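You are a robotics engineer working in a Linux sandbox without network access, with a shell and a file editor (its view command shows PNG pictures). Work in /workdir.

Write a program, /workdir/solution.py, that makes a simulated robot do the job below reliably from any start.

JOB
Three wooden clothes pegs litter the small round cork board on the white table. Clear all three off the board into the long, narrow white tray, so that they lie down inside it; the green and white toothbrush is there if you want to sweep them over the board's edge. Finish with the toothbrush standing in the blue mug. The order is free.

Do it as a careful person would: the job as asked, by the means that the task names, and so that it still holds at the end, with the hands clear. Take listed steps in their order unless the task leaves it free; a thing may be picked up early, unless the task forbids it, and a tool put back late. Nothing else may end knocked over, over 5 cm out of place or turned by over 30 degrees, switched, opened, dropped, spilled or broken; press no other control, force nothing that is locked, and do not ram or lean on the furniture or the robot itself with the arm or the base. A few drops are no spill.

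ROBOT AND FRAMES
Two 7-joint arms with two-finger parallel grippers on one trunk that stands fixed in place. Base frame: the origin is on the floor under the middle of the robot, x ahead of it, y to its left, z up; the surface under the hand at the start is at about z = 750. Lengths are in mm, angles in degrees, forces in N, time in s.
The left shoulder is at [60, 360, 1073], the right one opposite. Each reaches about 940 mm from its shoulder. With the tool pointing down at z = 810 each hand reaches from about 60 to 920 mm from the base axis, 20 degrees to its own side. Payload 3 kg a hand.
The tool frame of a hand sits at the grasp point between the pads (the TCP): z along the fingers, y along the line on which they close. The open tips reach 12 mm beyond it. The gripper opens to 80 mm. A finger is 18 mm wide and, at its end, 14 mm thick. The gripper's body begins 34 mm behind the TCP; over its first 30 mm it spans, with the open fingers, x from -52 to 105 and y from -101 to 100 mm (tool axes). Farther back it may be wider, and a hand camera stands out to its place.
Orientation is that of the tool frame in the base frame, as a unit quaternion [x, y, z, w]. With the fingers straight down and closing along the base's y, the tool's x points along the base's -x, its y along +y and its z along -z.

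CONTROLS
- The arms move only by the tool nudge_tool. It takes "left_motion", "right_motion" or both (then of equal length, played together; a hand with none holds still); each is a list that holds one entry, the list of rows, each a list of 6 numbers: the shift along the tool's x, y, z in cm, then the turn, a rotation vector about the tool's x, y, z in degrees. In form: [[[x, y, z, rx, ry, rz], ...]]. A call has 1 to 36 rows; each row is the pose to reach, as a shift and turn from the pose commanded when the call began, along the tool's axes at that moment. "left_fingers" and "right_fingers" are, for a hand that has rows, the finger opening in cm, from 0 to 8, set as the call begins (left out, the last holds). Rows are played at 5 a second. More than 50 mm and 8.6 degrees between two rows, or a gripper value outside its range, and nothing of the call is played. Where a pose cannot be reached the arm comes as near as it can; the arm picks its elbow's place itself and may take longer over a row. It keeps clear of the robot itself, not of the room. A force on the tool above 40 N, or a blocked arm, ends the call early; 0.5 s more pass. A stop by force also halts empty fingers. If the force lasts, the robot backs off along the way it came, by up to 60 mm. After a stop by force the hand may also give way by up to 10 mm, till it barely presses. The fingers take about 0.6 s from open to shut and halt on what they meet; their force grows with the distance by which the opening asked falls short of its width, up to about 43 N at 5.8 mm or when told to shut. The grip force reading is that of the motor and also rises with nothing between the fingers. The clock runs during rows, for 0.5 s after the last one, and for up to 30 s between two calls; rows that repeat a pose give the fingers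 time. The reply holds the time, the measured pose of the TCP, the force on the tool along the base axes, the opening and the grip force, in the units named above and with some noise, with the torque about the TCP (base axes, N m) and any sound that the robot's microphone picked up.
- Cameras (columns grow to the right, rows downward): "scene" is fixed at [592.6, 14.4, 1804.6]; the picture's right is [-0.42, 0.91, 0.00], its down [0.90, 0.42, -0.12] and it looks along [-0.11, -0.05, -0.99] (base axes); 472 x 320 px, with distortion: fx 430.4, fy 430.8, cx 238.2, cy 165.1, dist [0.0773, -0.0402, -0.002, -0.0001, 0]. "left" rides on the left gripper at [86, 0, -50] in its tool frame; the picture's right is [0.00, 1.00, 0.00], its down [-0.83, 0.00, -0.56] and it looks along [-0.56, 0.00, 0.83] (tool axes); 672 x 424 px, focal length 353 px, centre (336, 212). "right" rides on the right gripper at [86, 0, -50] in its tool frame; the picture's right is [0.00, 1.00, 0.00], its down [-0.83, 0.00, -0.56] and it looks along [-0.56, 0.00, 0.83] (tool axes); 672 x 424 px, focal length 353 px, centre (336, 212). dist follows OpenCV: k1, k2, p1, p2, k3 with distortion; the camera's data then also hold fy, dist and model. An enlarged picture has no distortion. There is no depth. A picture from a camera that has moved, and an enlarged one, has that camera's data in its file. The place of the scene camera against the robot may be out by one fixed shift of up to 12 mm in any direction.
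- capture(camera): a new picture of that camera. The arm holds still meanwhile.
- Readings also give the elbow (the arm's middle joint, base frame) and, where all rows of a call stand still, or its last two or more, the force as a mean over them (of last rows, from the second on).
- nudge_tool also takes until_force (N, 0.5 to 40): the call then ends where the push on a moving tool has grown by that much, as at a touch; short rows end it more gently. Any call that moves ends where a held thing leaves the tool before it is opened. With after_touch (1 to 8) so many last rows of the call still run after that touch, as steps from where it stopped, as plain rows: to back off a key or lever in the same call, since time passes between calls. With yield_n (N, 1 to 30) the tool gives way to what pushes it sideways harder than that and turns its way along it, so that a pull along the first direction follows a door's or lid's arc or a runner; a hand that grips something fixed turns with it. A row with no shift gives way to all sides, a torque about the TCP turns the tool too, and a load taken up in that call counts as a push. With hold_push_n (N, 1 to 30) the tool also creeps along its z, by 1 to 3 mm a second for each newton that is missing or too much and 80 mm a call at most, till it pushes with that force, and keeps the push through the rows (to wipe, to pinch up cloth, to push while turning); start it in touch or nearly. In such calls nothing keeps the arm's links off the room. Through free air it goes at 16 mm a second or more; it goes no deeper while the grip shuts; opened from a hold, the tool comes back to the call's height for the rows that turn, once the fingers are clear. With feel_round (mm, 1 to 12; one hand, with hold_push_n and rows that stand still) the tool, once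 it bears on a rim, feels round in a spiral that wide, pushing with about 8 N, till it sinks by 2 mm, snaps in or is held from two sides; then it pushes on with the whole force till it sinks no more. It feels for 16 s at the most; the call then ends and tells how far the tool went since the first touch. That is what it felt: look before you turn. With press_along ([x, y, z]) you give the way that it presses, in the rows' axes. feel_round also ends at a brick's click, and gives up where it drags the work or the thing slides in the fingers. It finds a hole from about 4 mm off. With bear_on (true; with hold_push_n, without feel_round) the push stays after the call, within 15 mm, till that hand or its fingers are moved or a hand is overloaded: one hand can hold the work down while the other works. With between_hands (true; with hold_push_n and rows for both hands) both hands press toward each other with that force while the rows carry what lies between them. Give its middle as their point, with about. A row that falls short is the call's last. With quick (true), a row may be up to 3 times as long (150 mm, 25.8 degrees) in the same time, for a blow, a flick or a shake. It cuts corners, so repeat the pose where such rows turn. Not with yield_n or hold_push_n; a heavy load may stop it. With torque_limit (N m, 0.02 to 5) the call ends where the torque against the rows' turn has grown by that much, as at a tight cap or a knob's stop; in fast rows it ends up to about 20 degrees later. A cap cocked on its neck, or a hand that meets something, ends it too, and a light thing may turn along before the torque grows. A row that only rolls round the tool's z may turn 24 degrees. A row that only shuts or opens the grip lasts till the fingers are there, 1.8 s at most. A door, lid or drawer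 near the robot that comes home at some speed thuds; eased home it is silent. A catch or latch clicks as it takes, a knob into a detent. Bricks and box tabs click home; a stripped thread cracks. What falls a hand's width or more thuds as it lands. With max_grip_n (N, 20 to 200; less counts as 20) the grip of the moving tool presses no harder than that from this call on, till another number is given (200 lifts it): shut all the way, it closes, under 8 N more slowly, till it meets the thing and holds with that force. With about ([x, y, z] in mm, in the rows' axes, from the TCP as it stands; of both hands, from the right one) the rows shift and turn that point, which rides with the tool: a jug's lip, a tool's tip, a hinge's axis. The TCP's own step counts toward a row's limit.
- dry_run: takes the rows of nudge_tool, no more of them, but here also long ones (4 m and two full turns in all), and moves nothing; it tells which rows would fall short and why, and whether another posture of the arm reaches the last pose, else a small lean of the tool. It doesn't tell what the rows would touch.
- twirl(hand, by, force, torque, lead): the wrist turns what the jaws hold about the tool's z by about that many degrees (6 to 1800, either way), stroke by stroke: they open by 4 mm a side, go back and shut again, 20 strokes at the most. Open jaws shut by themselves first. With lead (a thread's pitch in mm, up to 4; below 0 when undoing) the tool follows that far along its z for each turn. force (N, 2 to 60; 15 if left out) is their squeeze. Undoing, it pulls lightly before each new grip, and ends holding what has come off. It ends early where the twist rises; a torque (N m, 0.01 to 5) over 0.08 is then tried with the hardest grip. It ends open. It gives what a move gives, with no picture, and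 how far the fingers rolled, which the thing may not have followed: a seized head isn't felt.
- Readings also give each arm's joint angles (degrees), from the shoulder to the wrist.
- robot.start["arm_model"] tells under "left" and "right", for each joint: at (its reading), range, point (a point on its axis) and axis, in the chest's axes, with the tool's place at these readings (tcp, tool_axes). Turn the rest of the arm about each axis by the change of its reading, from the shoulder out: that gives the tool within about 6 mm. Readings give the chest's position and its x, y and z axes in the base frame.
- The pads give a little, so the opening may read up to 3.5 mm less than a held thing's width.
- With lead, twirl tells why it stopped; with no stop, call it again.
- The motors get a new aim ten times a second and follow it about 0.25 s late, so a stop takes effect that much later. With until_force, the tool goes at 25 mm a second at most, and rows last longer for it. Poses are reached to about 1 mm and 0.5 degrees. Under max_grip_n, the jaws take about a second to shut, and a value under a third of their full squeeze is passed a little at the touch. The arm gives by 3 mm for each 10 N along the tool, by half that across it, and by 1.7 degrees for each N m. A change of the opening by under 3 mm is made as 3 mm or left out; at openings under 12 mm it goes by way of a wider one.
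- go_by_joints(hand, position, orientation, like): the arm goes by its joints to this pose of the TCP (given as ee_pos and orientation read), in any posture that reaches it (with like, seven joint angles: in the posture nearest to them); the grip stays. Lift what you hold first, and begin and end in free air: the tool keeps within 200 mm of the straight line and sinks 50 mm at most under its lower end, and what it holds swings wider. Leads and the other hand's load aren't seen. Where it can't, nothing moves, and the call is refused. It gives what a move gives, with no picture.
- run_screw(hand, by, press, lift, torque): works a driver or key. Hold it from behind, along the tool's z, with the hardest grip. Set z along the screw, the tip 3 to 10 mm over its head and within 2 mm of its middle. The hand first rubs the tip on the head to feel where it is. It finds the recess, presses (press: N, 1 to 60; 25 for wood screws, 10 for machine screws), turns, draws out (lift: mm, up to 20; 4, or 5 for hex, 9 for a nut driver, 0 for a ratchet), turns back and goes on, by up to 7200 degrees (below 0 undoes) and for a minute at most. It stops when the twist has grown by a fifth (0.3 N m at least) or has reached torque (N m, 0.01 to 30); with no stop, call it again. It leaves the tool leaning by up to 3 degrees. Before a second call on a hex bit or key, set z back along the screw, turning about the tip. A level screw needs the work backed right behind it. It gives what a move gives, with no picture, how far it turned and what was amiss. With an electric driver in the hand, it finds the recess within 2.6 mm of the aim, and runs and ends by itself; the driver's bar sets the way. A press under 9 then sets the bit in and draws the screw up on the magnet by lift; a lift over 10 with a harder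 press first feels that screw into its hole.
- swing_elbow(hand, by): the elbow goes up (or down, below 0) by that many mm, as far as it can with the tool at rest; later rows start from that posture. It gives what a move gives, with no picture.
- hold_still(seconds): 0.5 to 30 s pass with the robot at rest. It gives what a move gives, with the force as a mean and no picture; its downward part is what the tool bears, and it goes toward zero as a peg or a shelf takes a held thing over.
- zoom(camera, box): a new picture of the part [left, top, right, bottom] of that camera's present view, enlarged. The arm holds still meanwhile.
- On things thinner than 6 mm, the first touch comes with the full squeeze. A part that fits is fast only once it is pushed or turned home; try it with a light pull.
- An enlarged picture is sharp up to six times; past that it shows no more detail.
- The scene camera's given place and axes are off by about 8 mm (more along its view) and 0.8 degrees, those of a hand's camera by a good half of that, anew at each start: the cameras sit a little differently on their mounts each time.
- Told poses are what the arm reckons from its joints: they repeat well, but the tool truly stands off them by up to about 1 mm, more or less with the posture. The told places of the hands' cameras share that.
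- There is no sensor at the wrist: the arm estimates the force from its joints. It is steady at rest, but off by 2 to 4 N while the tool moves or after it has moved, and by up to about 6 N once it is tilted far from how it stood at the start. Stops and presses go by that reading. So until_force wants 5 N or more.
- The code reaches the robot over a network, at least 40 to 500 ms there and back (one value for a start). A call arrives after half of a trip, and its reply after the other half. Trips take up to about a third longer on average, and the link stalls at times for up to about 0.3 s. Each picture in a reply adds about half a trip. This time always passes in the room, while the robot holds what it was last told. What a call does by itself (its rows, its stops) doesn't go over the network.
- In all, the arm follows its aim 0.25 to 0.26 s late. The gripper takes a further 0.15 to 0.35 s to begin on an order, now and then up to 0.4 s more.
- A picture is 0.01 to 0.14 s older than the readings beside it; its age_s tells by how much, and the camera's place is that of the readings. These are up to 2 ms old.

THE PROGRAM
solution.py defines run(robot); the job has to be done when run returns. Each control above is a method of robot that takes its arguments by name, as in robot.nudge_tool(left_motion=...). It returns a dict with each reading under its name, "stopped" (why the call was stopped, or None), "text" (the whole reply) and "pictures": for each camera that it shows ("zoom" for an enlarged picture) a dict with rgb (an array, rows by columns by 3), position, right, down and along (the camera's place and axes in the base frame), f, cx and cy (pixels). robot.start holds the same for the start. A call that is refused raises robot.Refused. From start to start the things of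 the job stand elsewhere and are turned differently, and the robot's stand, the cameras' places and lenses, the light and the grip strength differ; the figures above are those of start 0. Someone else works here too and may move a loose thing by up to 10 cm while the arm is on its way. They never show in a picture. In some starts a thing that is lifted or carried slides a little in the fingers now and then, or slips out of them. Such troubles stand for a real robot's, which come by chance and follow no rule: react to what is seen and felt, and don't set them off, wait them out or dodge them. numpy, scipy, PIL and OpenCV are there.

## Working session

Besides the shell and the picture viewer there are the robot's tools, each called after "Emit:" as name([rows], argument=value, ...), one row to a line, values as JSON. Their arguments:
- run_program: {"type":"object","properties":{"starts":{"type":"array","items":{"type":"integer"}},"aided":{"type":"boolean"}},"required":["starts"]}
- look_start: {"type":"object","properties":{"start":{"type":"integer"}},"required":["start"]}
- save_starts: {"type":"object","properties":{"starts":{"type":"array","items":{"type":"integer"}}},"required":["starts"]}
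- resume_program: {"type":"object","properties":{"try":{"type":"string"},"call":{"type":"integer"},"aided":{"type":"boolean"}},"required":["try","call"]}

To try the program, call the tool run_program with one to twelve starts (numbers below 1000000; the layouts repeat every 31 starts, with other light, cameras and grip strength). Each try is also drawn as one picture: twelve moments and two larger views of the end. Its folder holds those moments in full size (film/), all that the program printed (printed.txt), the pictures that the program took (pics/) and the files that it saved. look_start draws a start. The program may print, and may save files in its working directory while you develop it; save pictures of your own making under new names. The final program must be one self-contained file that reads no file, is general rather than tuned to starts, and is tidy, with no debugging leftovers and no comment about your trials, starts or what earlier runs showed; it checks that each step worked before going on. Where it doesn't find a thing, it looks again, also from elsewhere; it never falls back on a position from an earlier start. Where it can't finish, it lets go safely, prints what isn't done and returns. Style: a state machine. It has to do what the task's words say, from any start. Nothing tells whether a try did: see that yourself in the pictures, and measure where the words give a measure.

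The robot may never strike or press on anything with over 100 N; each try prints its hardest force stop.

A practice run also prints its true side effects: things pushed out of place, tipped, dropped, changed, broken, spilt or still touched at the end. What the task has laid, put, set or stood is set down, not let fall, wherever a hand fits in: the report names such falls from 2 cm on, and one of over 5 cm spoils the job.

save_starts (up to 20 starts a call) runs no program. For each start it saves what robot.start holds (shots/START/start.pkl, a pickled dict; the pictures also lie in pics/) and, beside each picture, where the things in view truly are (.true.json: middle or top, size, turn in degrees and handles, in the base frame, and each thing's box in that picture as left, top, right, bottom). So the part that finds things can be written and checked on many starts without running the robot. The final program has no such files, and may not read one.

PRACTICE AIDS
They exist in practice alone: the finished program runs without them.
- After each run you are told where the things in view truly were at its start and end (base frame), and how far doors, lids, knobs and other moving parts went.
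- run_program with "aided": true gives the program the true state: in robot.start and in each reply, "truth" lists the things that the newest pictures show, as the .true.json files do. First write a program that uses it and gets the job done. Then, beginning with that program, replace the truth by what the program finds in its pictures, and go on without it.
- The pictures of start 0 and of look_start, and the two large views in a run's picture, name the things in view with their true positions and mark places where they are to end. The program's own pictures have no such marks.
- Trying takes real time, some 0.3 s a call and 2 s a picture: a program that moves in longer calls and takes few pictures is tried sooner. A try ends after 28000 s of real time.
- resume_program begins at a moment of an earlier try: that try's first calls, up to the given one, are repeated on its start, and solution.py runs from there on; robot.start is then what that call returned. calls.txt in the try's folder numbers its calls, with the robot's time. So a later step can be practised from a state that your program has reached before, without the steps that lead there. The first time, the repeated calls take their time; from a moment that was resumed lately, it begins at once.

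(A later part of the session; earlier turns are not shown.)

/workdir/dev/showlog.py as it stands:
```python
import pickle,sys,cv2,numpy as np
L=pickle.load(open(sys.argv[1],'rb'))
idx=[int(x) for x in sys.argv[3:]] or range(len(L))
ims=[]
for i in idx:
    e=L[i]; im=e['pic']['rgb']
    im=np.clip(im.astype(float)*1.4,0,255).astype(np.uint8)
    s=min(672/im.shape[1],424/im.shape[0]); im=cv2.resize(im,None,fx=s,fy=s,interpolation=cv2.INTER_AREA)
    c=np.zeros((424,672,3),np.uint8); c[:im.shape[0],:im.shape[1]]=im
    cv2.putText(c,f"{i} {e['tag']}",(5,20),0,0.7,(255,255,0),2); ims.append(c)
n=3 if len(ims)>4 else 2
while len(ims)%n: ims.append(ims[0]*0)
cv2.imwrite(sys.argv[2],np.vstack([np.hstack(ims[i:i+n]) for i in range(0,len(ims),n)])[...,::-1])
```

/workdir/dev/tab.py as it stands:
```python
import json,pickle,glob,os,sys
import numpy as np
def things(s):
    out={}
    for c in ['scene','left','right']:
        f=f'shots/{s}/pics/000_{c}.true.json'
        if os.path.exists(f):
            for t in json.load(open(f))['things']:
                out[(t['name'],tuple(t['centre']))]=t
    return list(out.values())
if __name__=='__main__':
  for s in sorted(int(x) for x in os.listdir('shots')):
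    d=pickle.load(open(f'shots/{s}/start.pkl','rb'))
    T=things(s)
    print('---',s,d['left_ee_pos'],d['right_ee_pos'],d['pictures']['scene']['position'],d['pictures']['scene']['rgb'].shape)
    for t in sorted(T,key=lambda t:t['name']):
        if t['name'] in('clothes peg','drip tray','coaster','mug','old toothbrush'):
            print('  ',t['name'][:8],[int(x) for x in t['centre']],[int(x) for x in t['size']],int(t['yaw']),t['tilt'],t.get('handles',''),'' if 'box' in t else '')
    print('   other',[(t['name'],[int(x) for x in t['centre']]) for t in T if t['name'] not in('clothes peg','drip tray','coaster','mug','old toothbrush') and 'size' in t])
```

```bash
cd /workdir; python dev/tab.py | head -60; python - <<'E'
import pickle
d=pickle.load(open('shots/0/start.pkl','rb'))
print(d.keys())
import pprint
pprint.pprint(d['arm_model'],width=200)
for k,v in d['pictures'].items(): print(k,{a:(b if a!='rgb' else b.shape) for a,b in v.items()})
E
cat shots/0/pics/000_scene.true.json | head -c 3000
```

```text
--- 0 [555.8, 231.6, 1096.2] [589.2, -279.4, 1108.1] [ 592.6   14.4 1804.6] (320, 472, 3)
   clothes  [666, 77, 784] [72, 12, 10] 87 0  
   clothes  [610, 79, 784] [72, 12, 10] 87 0  
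   clothes  [638, 78, 784] [72, 12, 10] 87 0  
   coaster [632, 76, 776] [100, 100, 6] 87 0  
   drip tra [646, 164, 761] [227, 74, 23] 88 0  
   mug [581, -134, 797] [116, 78, 95] -85 0 [[585.0, -187.0, 805.0]] 
   old toot [516, -348, 758] [190, 15, 17] 67 0 [[501.0, -383.0, 754.0]] 
   other [('spray bottle', [671, -320, 885]), ('measuring jug', [675, -475, 822]), ('dispenser plug', [770, -575, 930])]
--- 1 [506.4, 312.8, 1160.1] [574.3, -103.2, 1136.9] [ 303.9   -3.8 1695.8] (320, 472, 3)
   clothes  [532, 187, 784] [72, 12, 10] -93 0  
   clothes  [588, 184, 784] [72, 12, 10] -93 0  
   clothes  [560, 186, 784] [72, 12, 10] -93 0  
   coaster [566, 188, 776] [100, 100, 6] -93 0  
   drip tra [552, 100, 761] [227, 74, 23] -92 0  
   mug [658, 38, 797] [116, 78, 95] 86 0 [[662.0, 91.0, 805.0]] 
   old toot [435, -134, 758] [190, 15, 17] -41 0 [[406.0, -109.0, 754.0]] 
   other [('spray bottle', [615, -218, 885]), ('measuring jug', [620, -373, 822])]
--- 2 [441.3, 280.7, 1150.2] [629.3, -198.4, 1069.2] [ 283.6   86.5 1735.8] (320, 472, 3)
   clothes  [407, 187, 784] [72, 12, 10] -91 0  
   clothes  [463, 186, 784] [72, 12, 10] -91 0  
   clothes  [435, 186, 784] [72, 12, 10] -91 0  
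   coaster [441, 188, 776] [100, 100, 6] -91 0  
   drip tra [430, 100, 761] [227, 74, 23] -90 0  
   mug [578, -143, 797] [116, 78, 95] 139 0 [[537.0, -108.0, 805.0]] 
   old toot [399, -161, 758] [190, 15, 17] -93 0 [[401.0, -123.0, 754.0]] 
   other [('spray bottle', [496, -320, 885]), ('measuring jug', [501, -475, 822])]
--- 3 [515.4, 318.7, 1143.8] [618.3, -72.0, 1118.2] [ 536.2  258.6 1718.2] (320, 472, 3)
   clothes  [682, 270, 784] [72, 12, 10] -148 0  
   clothes  [711, 223, 784] [72, 12, 10] -148 0  
   clothes  [696, 246, 784] [72, 12, 10] -148 0  
   coaster [702, 243, 776] [100, 100, 6] -148 0  
   drip tra [621, 204, 761] [227, 74, 23] -147 0  
   mug [698, -19, 797] [116, 78, 95] -5 0 [[751.0, -23.0, 805.0]] 
   old toot [457, -43, 758] [190, 15, 17] 31 0 [[424.0, -63.0, 754.0]] 
   other [('spray bottle', [665, -167, 885]), ('measuring jug', [670, -322, 822])]
--- 4 [626.1, 153.2, 1070.6] [422.4, -305.8, 1094.2] [ 668.1 -116.5 1752.6] (320, 472, 3)
   clothes  [562, -49, 784] [72, 12, 10] 27 0  
   clothes  [536, 1, 784] [72, 12, 10] 27 0  
   clothes  [549, -24, 784] [72, 12, 10] 27 0  
   coaster [544, -20, 776] [100, 100, 6] 27 0  
   drip tra [628, 12, 761] [227, 74, 23] 28 0  
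   mug [599, -208, 797] [116, 78, 95] -25 0 [[648.0, -230.0, 805.0]] 
   old toot [472, -400, 758] [190, 15, 17] 45 0 [[445.0, -427.0, 754.0]] 
   other [('dry dropping', [711, 278, 752]), ('spray bottle', [645, -420, 885]), ('measuring jug', [649, -575, 822]), ('water dispenser', [990, 347, 942])]
--- 5 [590.1, 238.0, 1130.9] [502.0, -241.9, 1062.1] [ 683.1  102.6 1731.3] (320, 472, 3)
   clothes  [655, 87, 784] [72, 12, 10] 173 0  
   clothes  [648, 31, 784] [72, 12, 10] 173 0  
   clothes  [651, 59, 784] [72, 12, 10] 173 0  
   coaster [653, 53, 776] [100, 100, 6] 173 0  
   drip tra [566, 73, 761] [227, 74, 23] 174 0  
   mug [673, -164, 797] [116, 78, 95] 125 0 [[642.0, -120.0, 805.0]] 
   old toot [332, -184, 758] [190, 15, 17] -101 0 [[339.0, -147.0, 754.0]] 
   other [('spray bottle', [517, -370, 885]), ('measuring jug', [521, -525, 822])]
--- 6 [563.1, 320.2, 1099.7] [507.6, -100.6, 1082.8] [ 586.4 -295.7 1758.8] (320, 472, 3)
   clothes  [688, 285, 784] [72, 12, 10] -115 0  
   clothes  [739, 261, 784] [72, 12, 10] -115 0  
   clothes  [714, 273, 784] [72, 12, 10] -115 0  
   coaster [720, 273, 776] [100, 100, 6] -115 0  
   drip tra [674, 196, 761] [227, 74, 23] -114 0  
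dict_keys(['stopped', 'text', 'time', 'left_ee_pos', 'left_orientation', 'left_contact_force', 'left_wrist_torque', 'left_width', 'left_grasp_force', 'left_joint angles', 'left_elbow', 'right_ee_pos', 'right_orientation', 'right_contact_force', 'right_wrist_torque', 'right_width', 'right_grasp_force', 'right_joint angles', 'right_elbow', 'chest position', 'chest axes', 'pictures', 'arm_model'])
{'left': {'at': [7.7, -7.15, 6.59, 123.01, 0.9, 64.12, 13.82],
          'axis': [[0.0, 0.0, -1.0], [0.134, 0.991, 0.0], [0.1233, -0.0167, -0.9922], [0.2459, 0.9692, 0.0143], [-0.8734, 0.2152, 0.4369], [0.2392, 0.971, 0.0001], [0.0003, -0.0002, 1.0]],
          'point': [[60.0, 360.0, 0.0], [60.0, 360.0, 0.0], [21.0, 365.3, 313.5], [100.4, 345.0, 323.7], [470.4, 252.5, 230.2], [470.4, 252.5, 230.2], [555.8, 231.4, 123.2]],
          'range': [[-164.0, 164.0], [-99.0, 99.0], [-164.0, 164.0], [6.0, 174.0], [-164.0, 164.0], [-33.0, 179.0], [-209.0, 119.0]],
          'slides': [False, False, False, False, False, False, False],
          'tcp': [555.8, 231.5, 23.2],
          'tool_axes': [[-1.0, 0.0003, 0.0003], [0.0003, 1.0, 0.0002], [-0.0003, 0.0002, -1.0]]},
 'right': {'at': [5.58, -3.61, 3.03, 117.25, 0.21, 66.34, 8.5],
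           'axis': [[0.0, 0.0, 1.0], [-0.0972, 0.9953, 0.0], [-0.0627, -0.0061, 0.998], [-0.1495, 0.9888, -0.0033], [0.9059, 0.1357, -0.4011], [-0.1481, 0.989, 0.0001], [0.0002, 0.0001, -1.0]],
           'point': [[60.0, -360.0, 0.0], [60.0, -360.0, 0.0], [40.2, -361.9, 315.4], [121.6, -349.6, 320.6], [502.2, -292.3, 242.1], [502.2, -292.3, 242.1], [589.2, -279.3, 135.1]],
           'range': [[-164.0, 164.0], [-99.0, 99.0], [-164.0, 164.0], [6.0, 174.0], [-164.0, 164.0], [-33.0, 179.0], [-209.0, 119.0]],
           'slides': [False, False, False, False, False, False, False],
           'tcp': [589.2, -279.3, 35.1],
           'tool_axes': [[-1.0, -0.0003, -0.0002], [-0.0003, 1.0, 0.0001], [0.0002, 0.0001, -1.0]]}}
scene {'position': array([ 592.6,   14.4, 1804.6]), 'right': array([-0.4221,  0.9066,  0.    ]), 'down': array([ 0.9003,  0.4192, -0.1175]), 'along': array([-0.1065, -0.0496, -0.9931]), 'f': 430.4, 'cx': 238.2, 'cy': 165.1, 'fy': 430.8, 'dist': array([ 0.0773, -0.0402, -0.002 , -0.0001,  0.    ]), 'model': 'radial', 'age_s': 0.097, 'rgb': (320, 472, 3)}
right {'position': array([ 503.4, -279.3, 1158.5]), 'right': array([-1.2e-03,  1.0e+00, -4.0e-04]), 'down': array([0.8266, 0.0012, 0.5629]), 'along': array([ 5.629e-01,  4.000e-04, -8.266e-01]), 'f': 353.4, 'cx': 336.0, 'cy': 212.0, 'age_s': 0.088, 'rgb': (424, 672, 3)}
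left {'position': array([ 469.7,  230.8, 1146.2]), 'right': array([-4.e-04,  1.e+00, -6.e-04]), 'down': array([8.268e-01, 7.000e-04, 5.625e-01]), 'along': array([ 5.625e-01, -2.000e-04, -8.268e-01]), 'f': 353.4, 'cx': 336.0, 'cy': 212.0, 'age_s': 0.075, 'rgb': (424, 672, 3)}
{"time_s": 0.0, "things": [{"name": "clothes peg", "centre": [666.0, 77.0, 784.0], "size": [72.0, 12.0, 10.0], "yaw": 87.0, "tilt": 0, "foot_top_z": [779.0, 789.0], "box": [240, 239, 270, 258]}, {"name": "drip tray", "centre": [646.0, 164.0, 761.0], "size": [227.0, 74.0, 23.0], "yaw": 88.0, "tilt": 0, "foot_top_z": [750.0, 773.0], "box": [263, 234, 343, 283]}, {"name": "clothes peg", "centre": [610.0, 79.0, 784.0], "size": [72.0, 12.0, 10.0], "yaw": 87.0, "tilt": 0, "foot_top_z": [779.0, 789.0], "box": [251, 217, 281, 236]}, {"name": "clothes peg", "centre": [638.0, 78.0, 784.0], "size": [72.0, 12.0, 10.0], "yaw": 87.0, "tilt": 0, "foot_top_z": [779.0, 789.0], "box": [246, 229, 275, 248]}, {"name": "old toothbrush", "centre": [516.0, -348.0, 758.0], "size": [190.0, 15.0, 17.0], "yaw": 67.0, "tilt": 0, "foot_top_z": [750.0, 767.0], "handles": [[501.0, -383.0, 754.0]], "box": [97, 89, 150, 148]}, {"name": "mug", "centre": [581.0, -134.0, 797.0], "size": [116.0, 78.0, 95.0], "yaw": -85.0, "tilt": 0, "foot_top_z": [750.0, 845.0], "handles": [[585.0, -187.0, 805.0]], "box": [164, 160, 213, 196]}, {"name": "spray bottle trigger", "centre": [636.0, -308.0, 975.0], "handles": [[630.0, -305.0, 970.0]], "moves": "turns", "axis": [-0.34, -0.94, 0.0], "pivot": [640.0, -309.0, 998.0], "now": -0.0, "shut_open": [0.0, 20.0], "box": [81, 154, 90, 162]}, {"name": "spray bottle", "centre": [671.0, -320.0, 885.0], "size": [111.0, 58.0, 270.0], "yaw": -20.0, "tilt": 0, "foot_top_z": [750.0, 1020.0], "box": [42, 146, 124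, 200]}, {"name": "measuring jug", "centre": [675.0, -475.0, 822.0], "size": [173.0, 120.0, 145.0], "yaw": -90.0, "tilt": 0, "foot_top_z": [750.0, 895.0], "handles": [[675.0, -555.0, 830.0]], "box": [-8, 132, 73, 178]}, {"name": "coaster", "centre": [632.0, 76.0, 776.0], "size": [100.0, 100.0, 6.0], "yaw": 87.0, "tilt": 0, "foot_top_z": [773.0, 779.0], "box": [239, 213, 282, 257]}, {"name": "blue cold water paddle", "centre": [850.0, 398.0, 950.0], "handles": [[833.0, 398.0, 948.0]], "moves": "turns", "axis": [-0.04, -1.0, 0.0], "pivot": [880.0, 397.0, 958.0], "now": -0.0, "shut_open": [0.0, 20.0]}, {"name": "dispenser plug", "centre": [770.0, -575.0, 930.0], "size": [36.0, 40.0, 43.0], "yaw": 180.0, "tilt": 90, "foot_top_z": [910.0, 950.0]}, {"name": "red hot water paddle", "centre": [854.0, 501.0, 950.0], "handles": [[837.0, 501.0, 948.0]], "moves": "turns", "axis": [-0.04, -1.0, 0.0], "pivot": [884.0, 499.0, 958.0], "now": -0.0, "shut_open": [0.0, 20.0]}]}Traceback (most recent call last):
  File "/workdir/dev/tab.py", line 19, in <module>
    print('   other',[(t['name'],[int(x) for x in t['centre']]) for t in T if t['name'] not in('clothes peg','drip tray','coaster','mug','old toothbrush') and 'size' in t])
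    ~~~~~^^^^^^^^^^^^^^^^^^^^^^^^^^^^^^^^^^^^^^^^^^^^^^^^^^^^^^^^^^^^^^^^^^^^^^^^^^^^^^^^^^^^^^^^^^^^^^^^^^^^^^^^^^^^^^^^^^^^^^^^^^^^^^^^^^^^^^^^^^^^^^^^^^^^^^^^^^^^^^^^^^^
BrokenPipeError: [Errno 32] Broken pipe
```

View /workdir/start0/pics/000_scene.png

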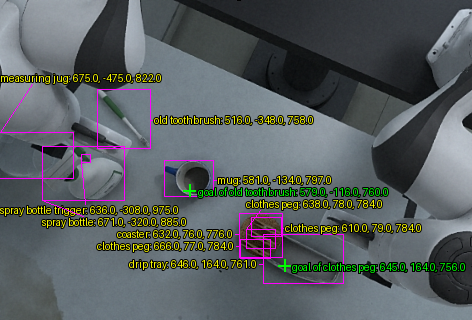

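```bash
cd /workdir; python dev/showlog.py runs/005_start10/log.pkl view/l10.png; ls runs/005_start10 runs/005_start10/film; cat dev/rel.py
```

```text
runs/005_start10:
calls.txt
film
film.png
log.pkl
pics
printed.txt
solution.py

runs/005_start10/film:
00_0s.png
01_13s.png
02_25s.png
03_35s.png
04_48s.png
05_61s.png
06_77s.png
07_88s.png
08_100s.png
09_108s.png
10_122s.png
11_130s.png
import sys; sys.path.insert(0,'dev')
from tab import *
def g(T,n):
    l=[t for t in T if t['name']==n]; return l[0] if l else None
for s in range(31):
    T=things(s)+(things(s+31) if s+31<40 else [])
    tr=g(T,'drip tray'); mug=g(T,'mug'); tb=g(T,'old toothbrush'); bo=g(T,'spray bottle'); jug=g(T,'measuring jug'); pad=g(T,'blue cold water paddle'); co=g(T,'coaster'); trg=g(T,'spray bottle trigger')
    a=np.radians(tr['yaw']); u=np.array([np.cos(a),np.sin(a)]); v=np.array([np.sin(a),-np.cos(a)]); c=np.array(tr['centre'][:2])
    f=lambda p:(int((np.array(p[:2])-c)@u),int((np.array(p[:2])-c)@v))
    h=np.array(mug['handles'][0][:2]); m=np.array(mug['centre'][:2]); d=(h-m)/np.linalg.norm(h-m)
    body=m-d*19
    print(s,'co',f(co['centre']),'mugbody',f(body),'handle',f(h),'| tb',[int(x) for x in tb['centre'][:2]],int(tb['yaw']),'bottle-tb',[int(x) for x in np.array(bo['centre'][:2])-tb['centre'][:2]],int(bo['yaw']),'bottle-mug',[int(x) for x in np.array(bo['centre'][:2])-body],'paddle',pad and [int(x) for x in pad['centre'][:2]],'co',[int(x) for x in co['centre'][:2]])
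```

View /workdir/view/l10.png

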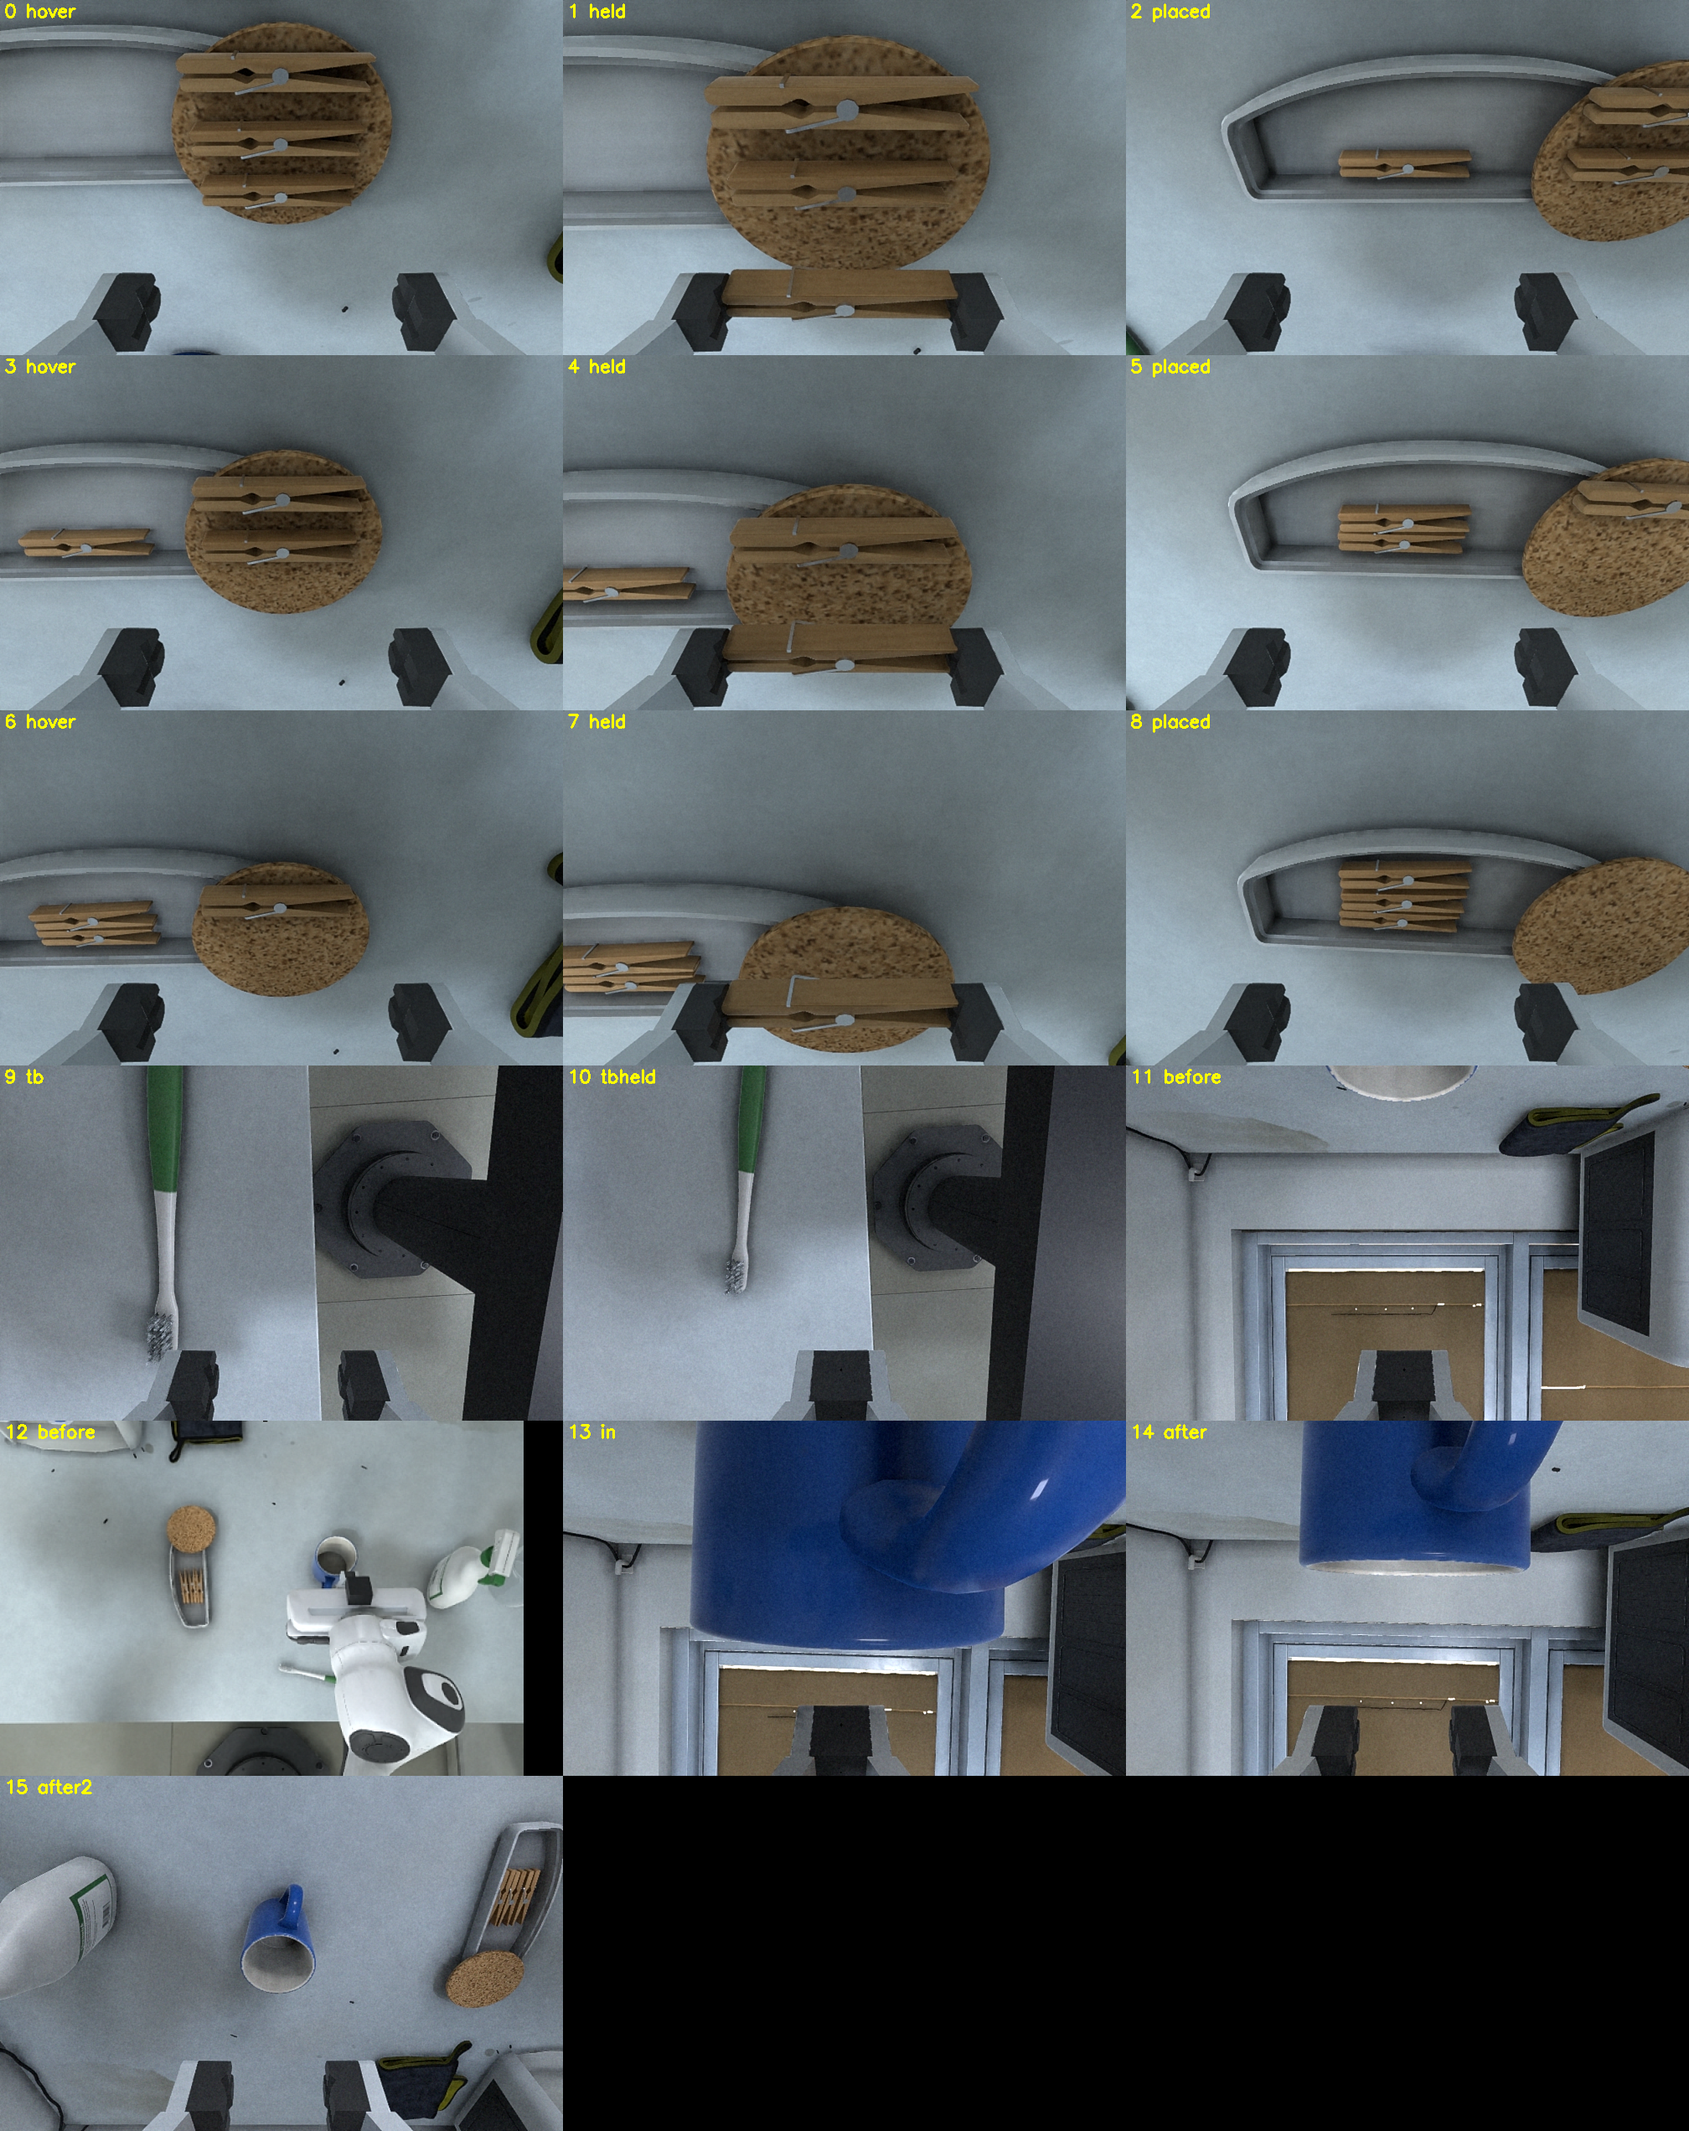

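```bash
cd /workdir; python dev/rel.py; cat runs/005_start10/printed.txt | head -50; python dev/showlog.py runs/003_start0/log.pkl view/l0.png 0 1 2 3 4 5
```

```text
0 co (-88, -10) mugbody (-281, -56) handle (-352, -48) | tb [516, -348] 67 bottle-tb [155, 28] -20 bottle-mug [91, -204] paddle [850, 398] co [632, 76]
1 co (-88, -10) mugbody (77, -107) handle (5, -110) | tb [435, -134] -41 bottle-tb [180, -84] -20 bottle-mug [-41, -237] paddle [850, 348] co [566, 188]
2 co (-88, -11) mugbody (255, -162) handle (208, -106) | tb [399, -161] -93 bottle-tb [97, -159] -20 bottle-mug [-96, -164] paddle [850, 398] co [441, 188]
3 co (-89, -11) mugbody (71, -217) handle (14, -261) | tb [457, -43] 31 bottle-tb [208, -124] -20 bottle-mug [-14, -149] paddle [900, 398] co [702, 243]
4 co (-89, -11) mugbody (-140, 165) handle (-95, 223) | tb [472, -400] 45 bottle-tb [173, -20] -20 bottle-mug [63, -219] paddle [850, 298] co [544, -20]
5 co (-88, -10) mugbody (-143, -238) handle (-95, -183) | tb [332, -184] -101 bottle-tb [185, -186] -20 bottle-mug [-166, -190] paddle [850, 348] co [653, 53]
6 co (-89, -10) mugbody (247, -36) handle (319, -47) | tb [475, -294] -118 bottle-tb [140, 5] -20 bottle-mug [8, -244] paddle [850, 398] co [720, 273]
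7 co (-89, -11) mugbody (-280, -127) handle (-348, -152) | tb [470, -299] 132 bottle-tb [225, -71] -20 bottle-mug [0, -169] paddle [850, 348] co [701, 23]
8 co (-89, -10) mugbody (-248, 35) handle (-202, 91) | tb [309, -191] 88 bottle-tb [306, -85] -20 bottle-mug [-38, -160] paddle [850, 348] co [593, 39]
9 co (-87, -11) mugbody (129, -216) handle (97, -151) | tb [374, -208] 172 bottle-tb [113, -212] -20 bottle-mug [-149, -204] paddle [850, 298] co [614, 83]
10 co (-88, -11) mugbody (4, -291) handle (73, -267) | tb [321, -69] 86 bottle-tb [252, -301] -20 bottle-mug [-39, -230] paddle [850, 348] co [686, 146]
11 co (-88, -12) mugbody (164, -145) handle (236, -147) | tb [507, -347] 64 bottle-tb [158, -15] -20 bottle-mug [0, -172] paddle None co [646, 96]
12 co (-89, -12) mugbody (176, 303) handle (164, 232) | tb [447, -310] -93 bottle-tb [229, -60] -20 bottle-mug [7, -133] paddle [850, 348] co [493, 137]
13 co (-88, -11) mugbody (-112, 117) handle (-184, 107) | tb [423, -339] 137 bottle-tb [192, -43] -20 bottle-mug [32, -201] paddle [850, 298] co [537, -58]
14 co (-88, -11) mugbody (-270, 22) handle (-311, -37) | tb [455, -310] -112 bottle-tb [198, -60] -20 bottle-mug [-24, -162] paddle [850, 348] co [633, -28]
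15 co (-89, -11) mugbody (117, -116) handle (94, -186) | tb [684, -28] -14 bottle-tb [-19, -183] -20 bottle-mug [-50, -300] paddle [900, 348] co [610, 296]
16 co (-88, -11) mugbody (-369, -295) handle (-324, -351) | tb [338, -333] -78 bottle-tb [175, -37] -20 bottle-mug [-160, -20] paddle [850, 348] co [690, 50]
17 co (-88, -12) mugbody (158, -71) handle (214, -25) | tb [372, -289] -28 bottle-tb [243, -12] -20 bottle-mug [-67, -397] paddle [850, 348] co [553, -122]
18 co (-89, -11) mugbody (218, 212) handle (239, 282) | tb [532, -237] -168 bottle-tb [111, -133] -20 bottle-mug [-65, -201] paddle [800, 348] co [479, 135]
19 co (-88, -11) mugbody (185, -69) handle (258, -73) | tb [590, 48] -27 bottle-tb [75, -199] -20 bottle-mug [-65, -201] paddle None co [686, 327]
20 co (-88, -10) mugbody (-219, 229) handle (-183, 292) | tb [420, 48] 145 bottle-tb [245, -305] -20 bottle-mug [-7, -114] paddle None co [559, 107]
21 co (-88, -12) mugbody (-174, -177) handle (-138, -113) | tb [409, -174] 110 bottle-tb [128, -196] -20 bottle-mug [-156, -305] paddle [850, 348] co [659, 118]
22 co (-88, -11) mugbody (41, -171) handle (112, -154) | tb [420, -110] 56 bottle-tb [104, -210] -20 bottle-mug [-104, -378] paddle None co [468, 188]
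23 co (-88, -11) mugbody (105, -108) handle (38, -134) | tb [294, 129] -60 bottle-tb [271, -331] -20 bottle-mug [-42, -314] paddle [800, 348] co [510, 306]
24 co (-88, -12) mugbody (75, 105) handle (3, 104) | tb [406, -4] -111 bottle-tb [259, -268] -20 bottle-mug [-61, -310] paddle None co [567, 162]
25 co (-89, -11) mugbody (-368, 184) handle (-439, 196) | tb [512, -65] -109 bottle-tb [167, -255] -20 bottle-mug [54, -157] paddle [850, 398] co [542, 169]
26 co (-88, -10) mugbody (-75, -240) handle (-147, -252) | tb [475, -135] 65 bottle-tb [140, -186] -20 bottle-mug [-46, -242] paddle [850, 348] co [699, 148]
27 co (-88, -11) mugbody (-403, -71) handle (-468, -102) | tb [415, -198] 85 bottle-tb [114, -172] -20 bottle-mug [-122, -137] paddle [850, 348] co [595, 83]
28 co (-88, -11) mugbody (50, -160) handle (-16, -186) | tb [359, -432] -139 bottle-tb [222, 12] -20 bottle-mug [-93, -369] paddle [850, 298] co [525, 88]
29 co (-88, -11) mugbody (89, -213) handle (139, -159) | tb [474, -271] -169 bottle-tb [80, -99] -20 bottle-mug [-86, -338] paddle None co [717, 227]
30 co (-88, -11) mugbody (-190, 8) handle (-182, 80) | tb [512, -58] 172 bottle-tb [103, -268] -20 bottle-mug [-56, -151] paddle [850, 348] co [660, -71]
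down 10.9 [685.1, 123.2, 792.7] F [-1.0, 1.1, 1.1] w 80.1 g 0.2  []
shut 12.9 [685.1, 124.0, 792.7] F [-1.0, 0.9, 0.6] w 71.4 g 35.7  []
lift 14.3 [684.5, 124.0, 815.1] F [-0.2, 0.1, -0.4] w 71.4 g 35.9  []
over 17.1 [572.7, 129.8, 815.6] F [1.6, 1.1, -0.5] w 71.4 g 35.2  []
low 19.0 [572.7, 128.8, 772.2] F [1.4, 0.5, -0.1] w 71.4 g 36.1  []
STOP stopped in row 10 (left hand): the force on the tool changed by as much as was asked; the commanded pose now lies on the row's line, as far along as the tool got
touch 21.8 [572.8, 129.5, 767.0] F [1.6, 0.5, 0.5] w 71.4 g 35.6 stopped in row 10 (left hand): the force on the tool changed by as much as was asked; the commanded pose now lies on the row's line, as far along as the tool got []
open 24.8 [572.8, 129.5, 767.7] F [1.6, 0.8, -0.5] w 77.3 g 0.0  []
   peg -86.8 23.0 784.0 -1.0 0 [779.0, 789.0]
   peg 26.5 -20.2 758.0 0.0 0 [753.0, 763.0]
   peg -85.9 -5.0 784.0 -1.0 0 [779.0, 789.0]
down 33.6 [682.5, 151.2, 793.0] F [-0.4, 1.2, 2.5] w 77.3 g 0.0  []
shut 35.2 [683.5, 152.4, 793.4] F [0.3, 0.9, 1.6] w 71.4 g 35.6  []
lift 36.8 [681.9, 152.3, 814.8] F [0.4, 0.5, 0.2] w 71.4 g 35.9  []
over 39.6 [572.1, 144.1, 815.3] F [2.3, 1.4, -1.3] w 71.4 g 35.7  []
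low 41.5 [572.1, 144.3, 774.6] F [0.7, 1.0, 7.0] w 71.4 g 36.2  []
STOP stopped in row 4 (left hand): the force on the tool changed by as much as was asked; the commanded pose now lies on the row's line, as far along as the tool got
touch 43.2 [572.0, 144.3, 774.9] F [1.5, 0.0, 2.0] w 71.4 g 36.5 stopped in row 4 (left hand): the force on the tool changed by as much as was asked; the commanded pose now lies on the row's line, as far along as the tool got []
open 46.2 [572.1, 144.7, 775.6] F [0.3, -0.2, -0.1] w 77.3 g 0.1  []
   peg -86.8 23.0 784.0 -1.0 0 [779.0, 789.0]
   peg 27.5 -20.1 758.0 0.0 0 [753.0, 763.0]
   peg 25.5 -6.2 758.0 2.0 0 [753.0, 763.0]
down 55.0 [682.0, 179.5, 793.3] F [-0.3, -0.7, 1.5] w 77.3 g 0.0  []
shut 56.7 [682.1, 180.1, 793.0] F [0.2, 0.3, 0.0] w 71.4 g 36.2  []
lift 58.2 [681.6, 180.3, 814.8] F [0.8, 0.5, 0.3] w 71.4 g 35.8  []
over 60.8 [570.3, 160.6, 814.8] F [1.1, 0.6, -1.0] w 71.4 g 36.6  []
low 63.1 [569.9, 159.4, 772.2] F [0.3, 1.6, 0.1] w 71.4 g 35.7  []
STOP stopped in row 10 (left hand): the force on the tool changed by as much as was asked; the commanded pose now lies on the row's line, as far along as the tool got
touch 65.9 [570.7, 159.3, 766.9] F [0.5, 0.3, 1.3] w 71.4 g 35.8 stopped in row 10 (left hand): the force on the tool changed by as much as was asked; the commanded pose now lies on the row's line, as far along as the tool got []
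open 68.9 [570.8, 159.2, 768.3] F [0.3, 0.6, 0.9] w 77.3 g 0.0  []
   peg 26.4 9.9 758.0 4.0 0 [753.0, 763.0]
   peg 27.5 -20.1 758.0 0.0 0 [753.0, 763.0]
   peg 25.5 -6.2 758.0 2.0 0 [753.0, 763.0]
STOP stopped in row 11 (right hand): the force on the tool changed by as much as was asked; the commanded pose now lies on the row's line, as far along as the tool got
table 87.3 [322.1, -57.5, 764.6] F [0.1, -0.2, -1.2] w 39.9 g 0.0 stopped in row 11 (right hand): the force on the tool changed by as much as was asked; the commanded pose now lies on the row's line, as far along as the tool got []
shut 91.4 [322.1, -57.5, 766.2] F [0.0, -0.6, -1.3] w 0.0 g 27.6  []
lift 93.7 [320.9, -57.2, 900.0] F [0.7, 1.0, -1.2] w 0.0 g 27.9  []
right hand would fall short: row 3 (row 3: the arm is stretched; short by 736.0 mm and 119.0 degrees; no clear posture reaches the last pose from here) dict_keys(['stopped', 'text', 'right hand would fall short', 'truth', 'pictures'])
every row is in reach dict_keys(['stopped', 'text', 'every row is in reach', 'truth', 'pictures'])
above 102.1 [615.0, -140.2, 982.8] F [-0.2, -1.2, -2.3] w 0.0 g 28.2  []
floor 119.9 [611.6, -140.8, 884.4] F [0.5, -1.2, -0.4] w 0.0 g 27.6  []
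end [ 599.80732696 -143.05477047  777.43393588]
[{'name': 'old toothbrush', 'centre': [386.0, -125.0, 758.0], 'size': [190.0, 15.0, 17.0], 'yaw': 77.0, 'tilt': 11, 'foot_top_z': [749.0, 768.0], 'handles': [[377.0, -162.0, 754.0]]}]
```

```bash
mkdir -p /workdir/dev/old; cd /workdir; cat > dev/ik0.py <<'E'
import os; os.environ['OMP_NUM_THREADS']='1'; os.environ['OPENBLAS_NUM_THREADS']='1'
import numpy as np, pickle, glob
from scipy.spatial.transform import Rotation as Rot
np.set_printoptions(suppress=True,linewidth=200,precision=1)
class Arm:
    def __init__(s,m,chest):
        s.at=np.radians(m['at']); s.axis=np.array(m['axis']); s.axis/=np.linalg.norm(s.axis,axis=1)[:,None]; s.pt=np.array(m['point'])+chest; s.tcp=np.array(m['tcp'])+chest
        s.R=Rot.from_matrix(np.array(m['tool_axes']).T).as_matrix(); s.rng=np.radians(m['range'])
    def fk(s,q):
        T=Rot.from_rotvec(s.axis*(q-s.at)[:,None]).as_matrix(); R=np.eye(3); t=np.zeros(3); A=[];P=[]
        for i in range(7):
            A.append(R@s.axis[i]); P.append(R@s.pt[i]+t); R=R@T[i]; t=P[-1]-R@s.pt[i]
        return R@s.tcp+t,R@s.R,np.array(A),np.array(P)
    def step(s,q,p,R,home=None,k=0):
        p0,R0,A,P=s.fk(q); J=np.r_[np.cross(A,p0-P).T/300,A.T]; e=np.r_[(p-p0)/300,Rot.from_matrix(R@R0.T).as_rotvec()]
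        Ji=J.T@np.linalg.inv(J@J.T+1e-4*np.eye(6)); dq=Ji@e
        if k: dq+=(np.eye(7)-Ji@J)@(home-q)*k
        return q+dq*min(1,.3/np.abs(dq).max()),J
if __name__=='__main__':
  for f in ['runs/005_start10','runs/005_start26','runs/004_start2']:
    n=int(f.split('start')[1]); d=pickle.load(open(f'shots/{n}/start.pkl','rb')); L=pickle.load(open(f+'/log.pkl','rb'))
    for h in('left','right'):
        a=Arm(d['arm_model'][h],np.array(d['chest position'])); q=a.at.copy(); last=None
        for e in L:
            st=e['state']; p=np.array(st[h+'_ee_pos']); R=Rot.from_quat(st[h+'_orientation']).as_matrix(); qt=np.radians(st[h+'_joint angles'])
            if last is not None and np.abs(last-qt).max()<0.1: continue
            q=a.at.copy() if last is None else last.copy()
            p0,R0,_,_=a.fk(q); rv=Rot.from_matrix(R0.T@R).as_rotvec()
            for t in np.r_[np.linspace(0,1,40),1,1]: q,J=a.step(q,p0+(p-p0)*t,R0@Rot.from_rotvec(rv*t).as_matrix())
            J=a.step(qt,p,R)[1]; nul=np.linalg.svd(J)[2][-1]; nul*=np.sign(nul[0])
            print(h,p,'true',np.degrees(qt),'pred-true',np.degrees(q-qt),'fkerr %.1f'%np.linalg.norm(a.fk(qt)[0]-p),'null.q %.1f'%np.degrees(nul@qt))
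            last=qt
E
python dev/ik0.py
```

```text
left [685.3 124.7 850. ] true [ 10.6  37.3  11.3  99.5  -9.9  44.1 -60.3] pred-true [-0.1 -0.  -0.   0.   0.  -0.1 -0.1] fkerr 1.1 null.q 9.5
left [572.5 130.2 850.2] true [  9.8  22.9  14.  124.6  -9.5  33.6 -55.7] pred-true [ 0.8 -0.  -0.8 -0.   0.8  0.  -0.6] fkerr 0.5 null.q 8.9
left [683.  152.2 849.6] true [  7.5  35.6  12.  102.6 -10.5  42.7 -61.9] pred-true [ 0.2  0.  -0.2 -0.   0.1 -0.1 -0.1] fkerr 0.5 null.q 8.0
left [570.9 143.5 849.8] true [  8.6  22.   13.9 126.4 -10.1  32.3 -53.8] pred-true [ 0.7 -0.1 -0.7  0.   0.4 -0.1 -0.2] fkerr 0.4 null.q 7.7
left [682.  181.  850.2] true [  4.4  34.2  12.5 105.3 -10.6  41.2 -64. ] pred-true [ 0.1 -0.1 -0.2  0.   0.1 -0.1 -0. ] fkerr 0.6 null.q 7.1
left [570.  160.5 849.9] true [  6.6  21.1  14.2 127.8  -9.6  32.1 -53.8] pred-true [ 0.5  0.  -0.5 -0.1  0.3 -0.  -0.2] fkerr 0.8 null.q 6.4
left [ 398.6  379.1 1199.4] true [-10.4 -40.1   5.2 136.4   3.3  83.6  -6.6] pred-true [-0.7 -0.1  0.6  0.1  0.3 -0.  -0.3] fkerr 0.5 null.q -16.4
right [ 400.7 -379.7 1199.8] true [  3.9 -39.8  -5.3 136.2  -3.4  83.5   0.3] pred-true [ 0.4  0.  -0.2 -0.  -0.1 -0.   0.3] fkerr 0.6 null.q 9.7
right [320.8 -57.5 830.1] true [ 31.3  11.9  20.2 143.9 -22.1  44.  -15.8] pred-true [ 1.6 -0.2 -1.5  0.1  0.3 -0.1 -0.2] fkerr 0.4 null.q 5.0
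right [320.9 -57.2 900. ] true [ 30.1   0.8  22.9 144.  -13.7  53.1 -23.1] pred-true [ 0.7 -0.  -0.7 -0.  -0.1 -0.   0.1] fkerr 0.5 null.q 5.1
right [ 536.3 -139.1  980.8] true [-65.9 -44.8  95.  156.2  -7.7 -28.2  59.3] pred-true [  61.7   41.8  -64.9  -13.4 -116.9   53.4   83.8] fkerr 0.9 null.q 33.3
right [ 611.6 -140.8  884.4] true [-93.4 -54.7 120.5 140.2   4.5 -33.   54.1] pred-true [ 3.  -4.6 -5.3 -0.1 -9.3  0.2 11.7] fkerr 0.4 null.q -7.1
right [ 586.5 -142.1  901.3] true [-85.2 -56.3 112.3 145.4  -4.7 -33.   65.3] pred-true [ -2.9   5.    5.3  -0.1  10.   -0.  -12.2] fkerr 0.3 null.q 19.4
right [ 512.8 -138.1 1050.4] true [-28.   -9.8  52.5 128.4   9.2  58.2  19.1] pred-true [-1.2 -0.2  1.1 -0.   0.3  0.1 -0.3] fkerr 0.4 null.q -54.6
left [693.9 126.1 849.2] true [  8.8  38.8  13.   97.3 -11.6  45.2 -69.8] pred-true [ 0.1 -0.1 -0.1  0.   0.1 -0.   0. ] fkerr 0.6 null.q 8.6
left [584.1 150.7 850.2] true [  5.8  23.3  15.5 124.3 -11.   33.5 -66.5] pred-true [ 1.  -0.1 -1.  -0.1  0.8  0.  -0.5] fkerr 0.8 null.q 8.2
left [697.4 154.2 850.1] true [  5.8  37.9  13.7  98.7 -12.4  45.1 -71.2] pred-true [ 0.2 -0.  -0.2 -0.   0.2 -0.1 -0.2] fkerr 0.4 null.q 6.5
left [586.3 165.8 850.4] true [  3.8  22.9  16.  125.  -11.3  33.3 -65.9] pred-true [ 0.9 -0.  -0.9 -0.1  0.5  0.1 -0.2] fkerr 0.4 null.q 6.3
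left [700.1 181.5 850.2] true [  2.6  37.   14.4 100.6 -12.9  43.7 -73.5] pred-true [ 0.1 -0.  -0.1 -0.   0.2  0.  -0.1] fkerr 0.4 null.q 5.3
left [586.6 181.8 849.6] true [  1.9  22.4  16.3 125.9 -11.1  32.9 -64.9] pred-true [ 0.6 -0.  -0.7  0.1  0.5 -0.1 -0.4] fkerr 0.9 null.q 4.8
left [ 399.6  380.6 1199.6] true [-14.6 -40.2   8.  136.3   5.2  83.7  -9.4] pred-true [-0.8 -0.1  0.6 -0.   0.5  0.1 -0.4] fkerr 0.6 null.q -24.0
right [ 399.7 -379.7 1200.2] true [  3.9 -39.9  -5.2 136.2  -3.4  83.7   0.3] pred-true [ 0.3 -0.1 -0.2  0.  -0.1 -0.1  0.1] fkerr 0.2 null.q 9.6
right [ 480.2 -123.9  829.2] true [ 22.2  21.5   9.9 127.6 -18.8  50.1 -18.2] pred-true [ 1.4 -0.1 -1.3  0.   0.6 -0.1 -0.4] fkerr 0.3 null.q 4.0
right [ 479.5 -124.   900.4] true [ 21.2  12.7  11.7 127.5 -15.6  58.4 -21.3] pred-true [ 0.5 -0.  -0.5  0.   0.1  0.1 -0. ] fkerr 0.5 null.q 5.0
right [585.1 -79.1 981.9] true [-73.4 -45.6 104.  142.7  -1.3 -19.7  55.6] pred-true [ 104.4   53.1 -105.3  -12.  -113.6   47.1   79. ] fkerr 0.6 null.q 18.7
right [664.6 -78.6 857.5] true [-98.  -63.2 123.  124.4   2.  -26.7  61.2] pred-true [ 0.3 -0.5 -0.6 -0.1 -1.2  0.1  1.6] fkerr 0.4 null.q 5.4
right [580.1 -78.6 910.6] true [-80.1 -54.  114.7 141.5   4.9 -26.1  58.9] pred-true [-0.1  0.  -0.   0.  -0.2  0.   0.2] fkerr 0.6 null.q 9.8
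right [ 561.4  -78.5 1050.3] true [-93.1 -11.1 119.7 114.3  10.9  60.5  21.7] pred-true [-0.7  0.2  0.8  0.  -0.3 -0.   0.3] fkerr 0.2 null.q -135.9
left [ 410.6  188.  1050.4] true [ 10.1 -27.2  15.4 148.5   8.1  58.2  19.5] pred-true [-0.1 -0.   0.  -0.1  0.   0.  -0.1] fkerr 0.5 null.q -3.4
left [419.4 143.8 924.6] true [  9.8  -7.8  21.8 151.8   4.8  35.5  27.4] pred-true [ 0.1  0.   0.   0.  -0.   0.1  0.1] fkerr 0.8 null.q -6.2
left [499.9 144.2 901.8] true [  6.   20.1  17.  117.1   6.1  71.4  20. ] pred-true [-0.2  0.1  0.2 -0.  -0.1  0.   0.1] fkerr 0.4 null.q -10.4
left [442.9 134.8 925.2] true [  8.4   0.4  23.1 140.3  -4.6  48.9 -15.1] pred-true [-0.2  0.   0.2 -0.  -0.1  0.1  0.1] fkerr 0.6 null.q -10.4
left [428.8 106.  921.1] true [ 12.7   2.2  27.  139.4 -23.7  51.  -43.2] pred-true [-0.2  0.1  0.2 -0.1 -0.1  0.1 -0. ] fkerr 0.4 null.q -10.0
left [390.8 118.  926.7] true [ 15.  -11.3  26.1 156.7 -38.5  30.8 -75.7] pred-true [-0.1 -0.   0.1  0.1  0.2 -0.  -0.3] fkerr 0.6 null.q -13.4
left [490.8 106.4 920.5] true [ 12.9  19.9  21.3 114.3 -13.3  75.3 -52.2] pred-true [-0.3  0.1  0.3 -0.1 -0.1  0.1  0.1] fkerr 0.1 null.q -4.5
left [452.3  78.3 921.3] true [ 25.4  15.7  14.7 119.6 -14.8  72.2  31.8] pred-true [-0.   0.1  0.1 -0.1 -0.   0.  -0. ] fkerr 0.6 null.q -3.2
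left [453.1 159.2 933.6] true [ 15.4  -2.    7.9 142.4  18.2  47.9  50.3] pred-true [ 0.1  0.  -0.1 -0.   0.1  0.1 -0.1] fkerr 0.1 null.q 5.8
left [481.5 219.5 974.4] true [  8.6   1.4  -0.2 131.7  27.7  70.6   9.3] pred-true [ 0.1 -0.1 -0.  -0.   0.1  0.   0. ] fkerr 0.7 null.q 6.8
left [ 450.4  330.3 1119.7] true [  5.7 -29.5  -1.1 140.7  -0.6  69.    4.9] pred-true [-1.4 -0.   1.2 -0.   0.6 -0.1 -0.6] fkerr 0.6 null.q 6.4
right [ 450.2 -249.6 1119.9] true [ 11.4 -27.1   3.9 138.7   1.9  68.3  14.2] pred-true [ 0.3 -0.  -0.3  0.  -0.2 -0.1  0.1] fkerr 0.3 null.q 7.7
right [ 412.   181.3 1051.2] true [ 31.5  20.1  29.1  97.4 -10.6  65.2  63.7] pred-true [ 0.2 -0.1 -0.3  0.1  0.2 -0.1 -0.2] fkerr 0.6 null.q -20.4
right [419.4 144.2 924.9] true [ 30.2  24.3  26.  110.9 -13.9  48.   63.7] pred-true [-0.4  0.1  0.4 -0.  -0.3 -0.1  0.2] fkerr 0.5 null.q -24.1
right [499.2 143.9 902.4] true [24.  49.7 28.1 73.6  0.6 81.9 47. ] pred-true [-0.3  0.1  0.5  0.  -0.5  0.   0.2] fkerr 0.6 null.q -29.3
right [442.8 153.3 924.5] true [ 25.7  34.9  32.9  95.3 -19.   66.   14.6] pred-true [-0.5  0.3  0.7 -0.1 -0.5  0.2  0.4] fkerr 0.4 null.q -31.5
right [489.9 104.4 920.8] true [10.4 36.7 36.  97.6  5.3 63.3 16.4] pred-true [-0.3  0.2  0.4 -0.  -0.2  0.1  0.2] fkerr 1.0 null.q -26.3
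right [453.3 129.3 933.1] true [ 25.2  25.1  24.8 108.9   6.4  48.6  83.7] pred-true [ 0.8 -0.1 -0.8 -0.1  0.3  0.2 -0.2] fkerr 0.2 null.q -22.3
right [519.5 171.5 975. ] true [ 33.3  62.2  24.6  38.    1.8 106.5  74.3] pred-true [-0.1 -0.2  0.2  0.3 -0.1 -0.1  0.1] fkerr 0.4 null.q -27.6/workdir/dev/ik0.py:18: RuntimeWarning: divide by zero encountered in scalar divide
  return q+dq*min(1,.3/np.abs(dq).max()),J
```

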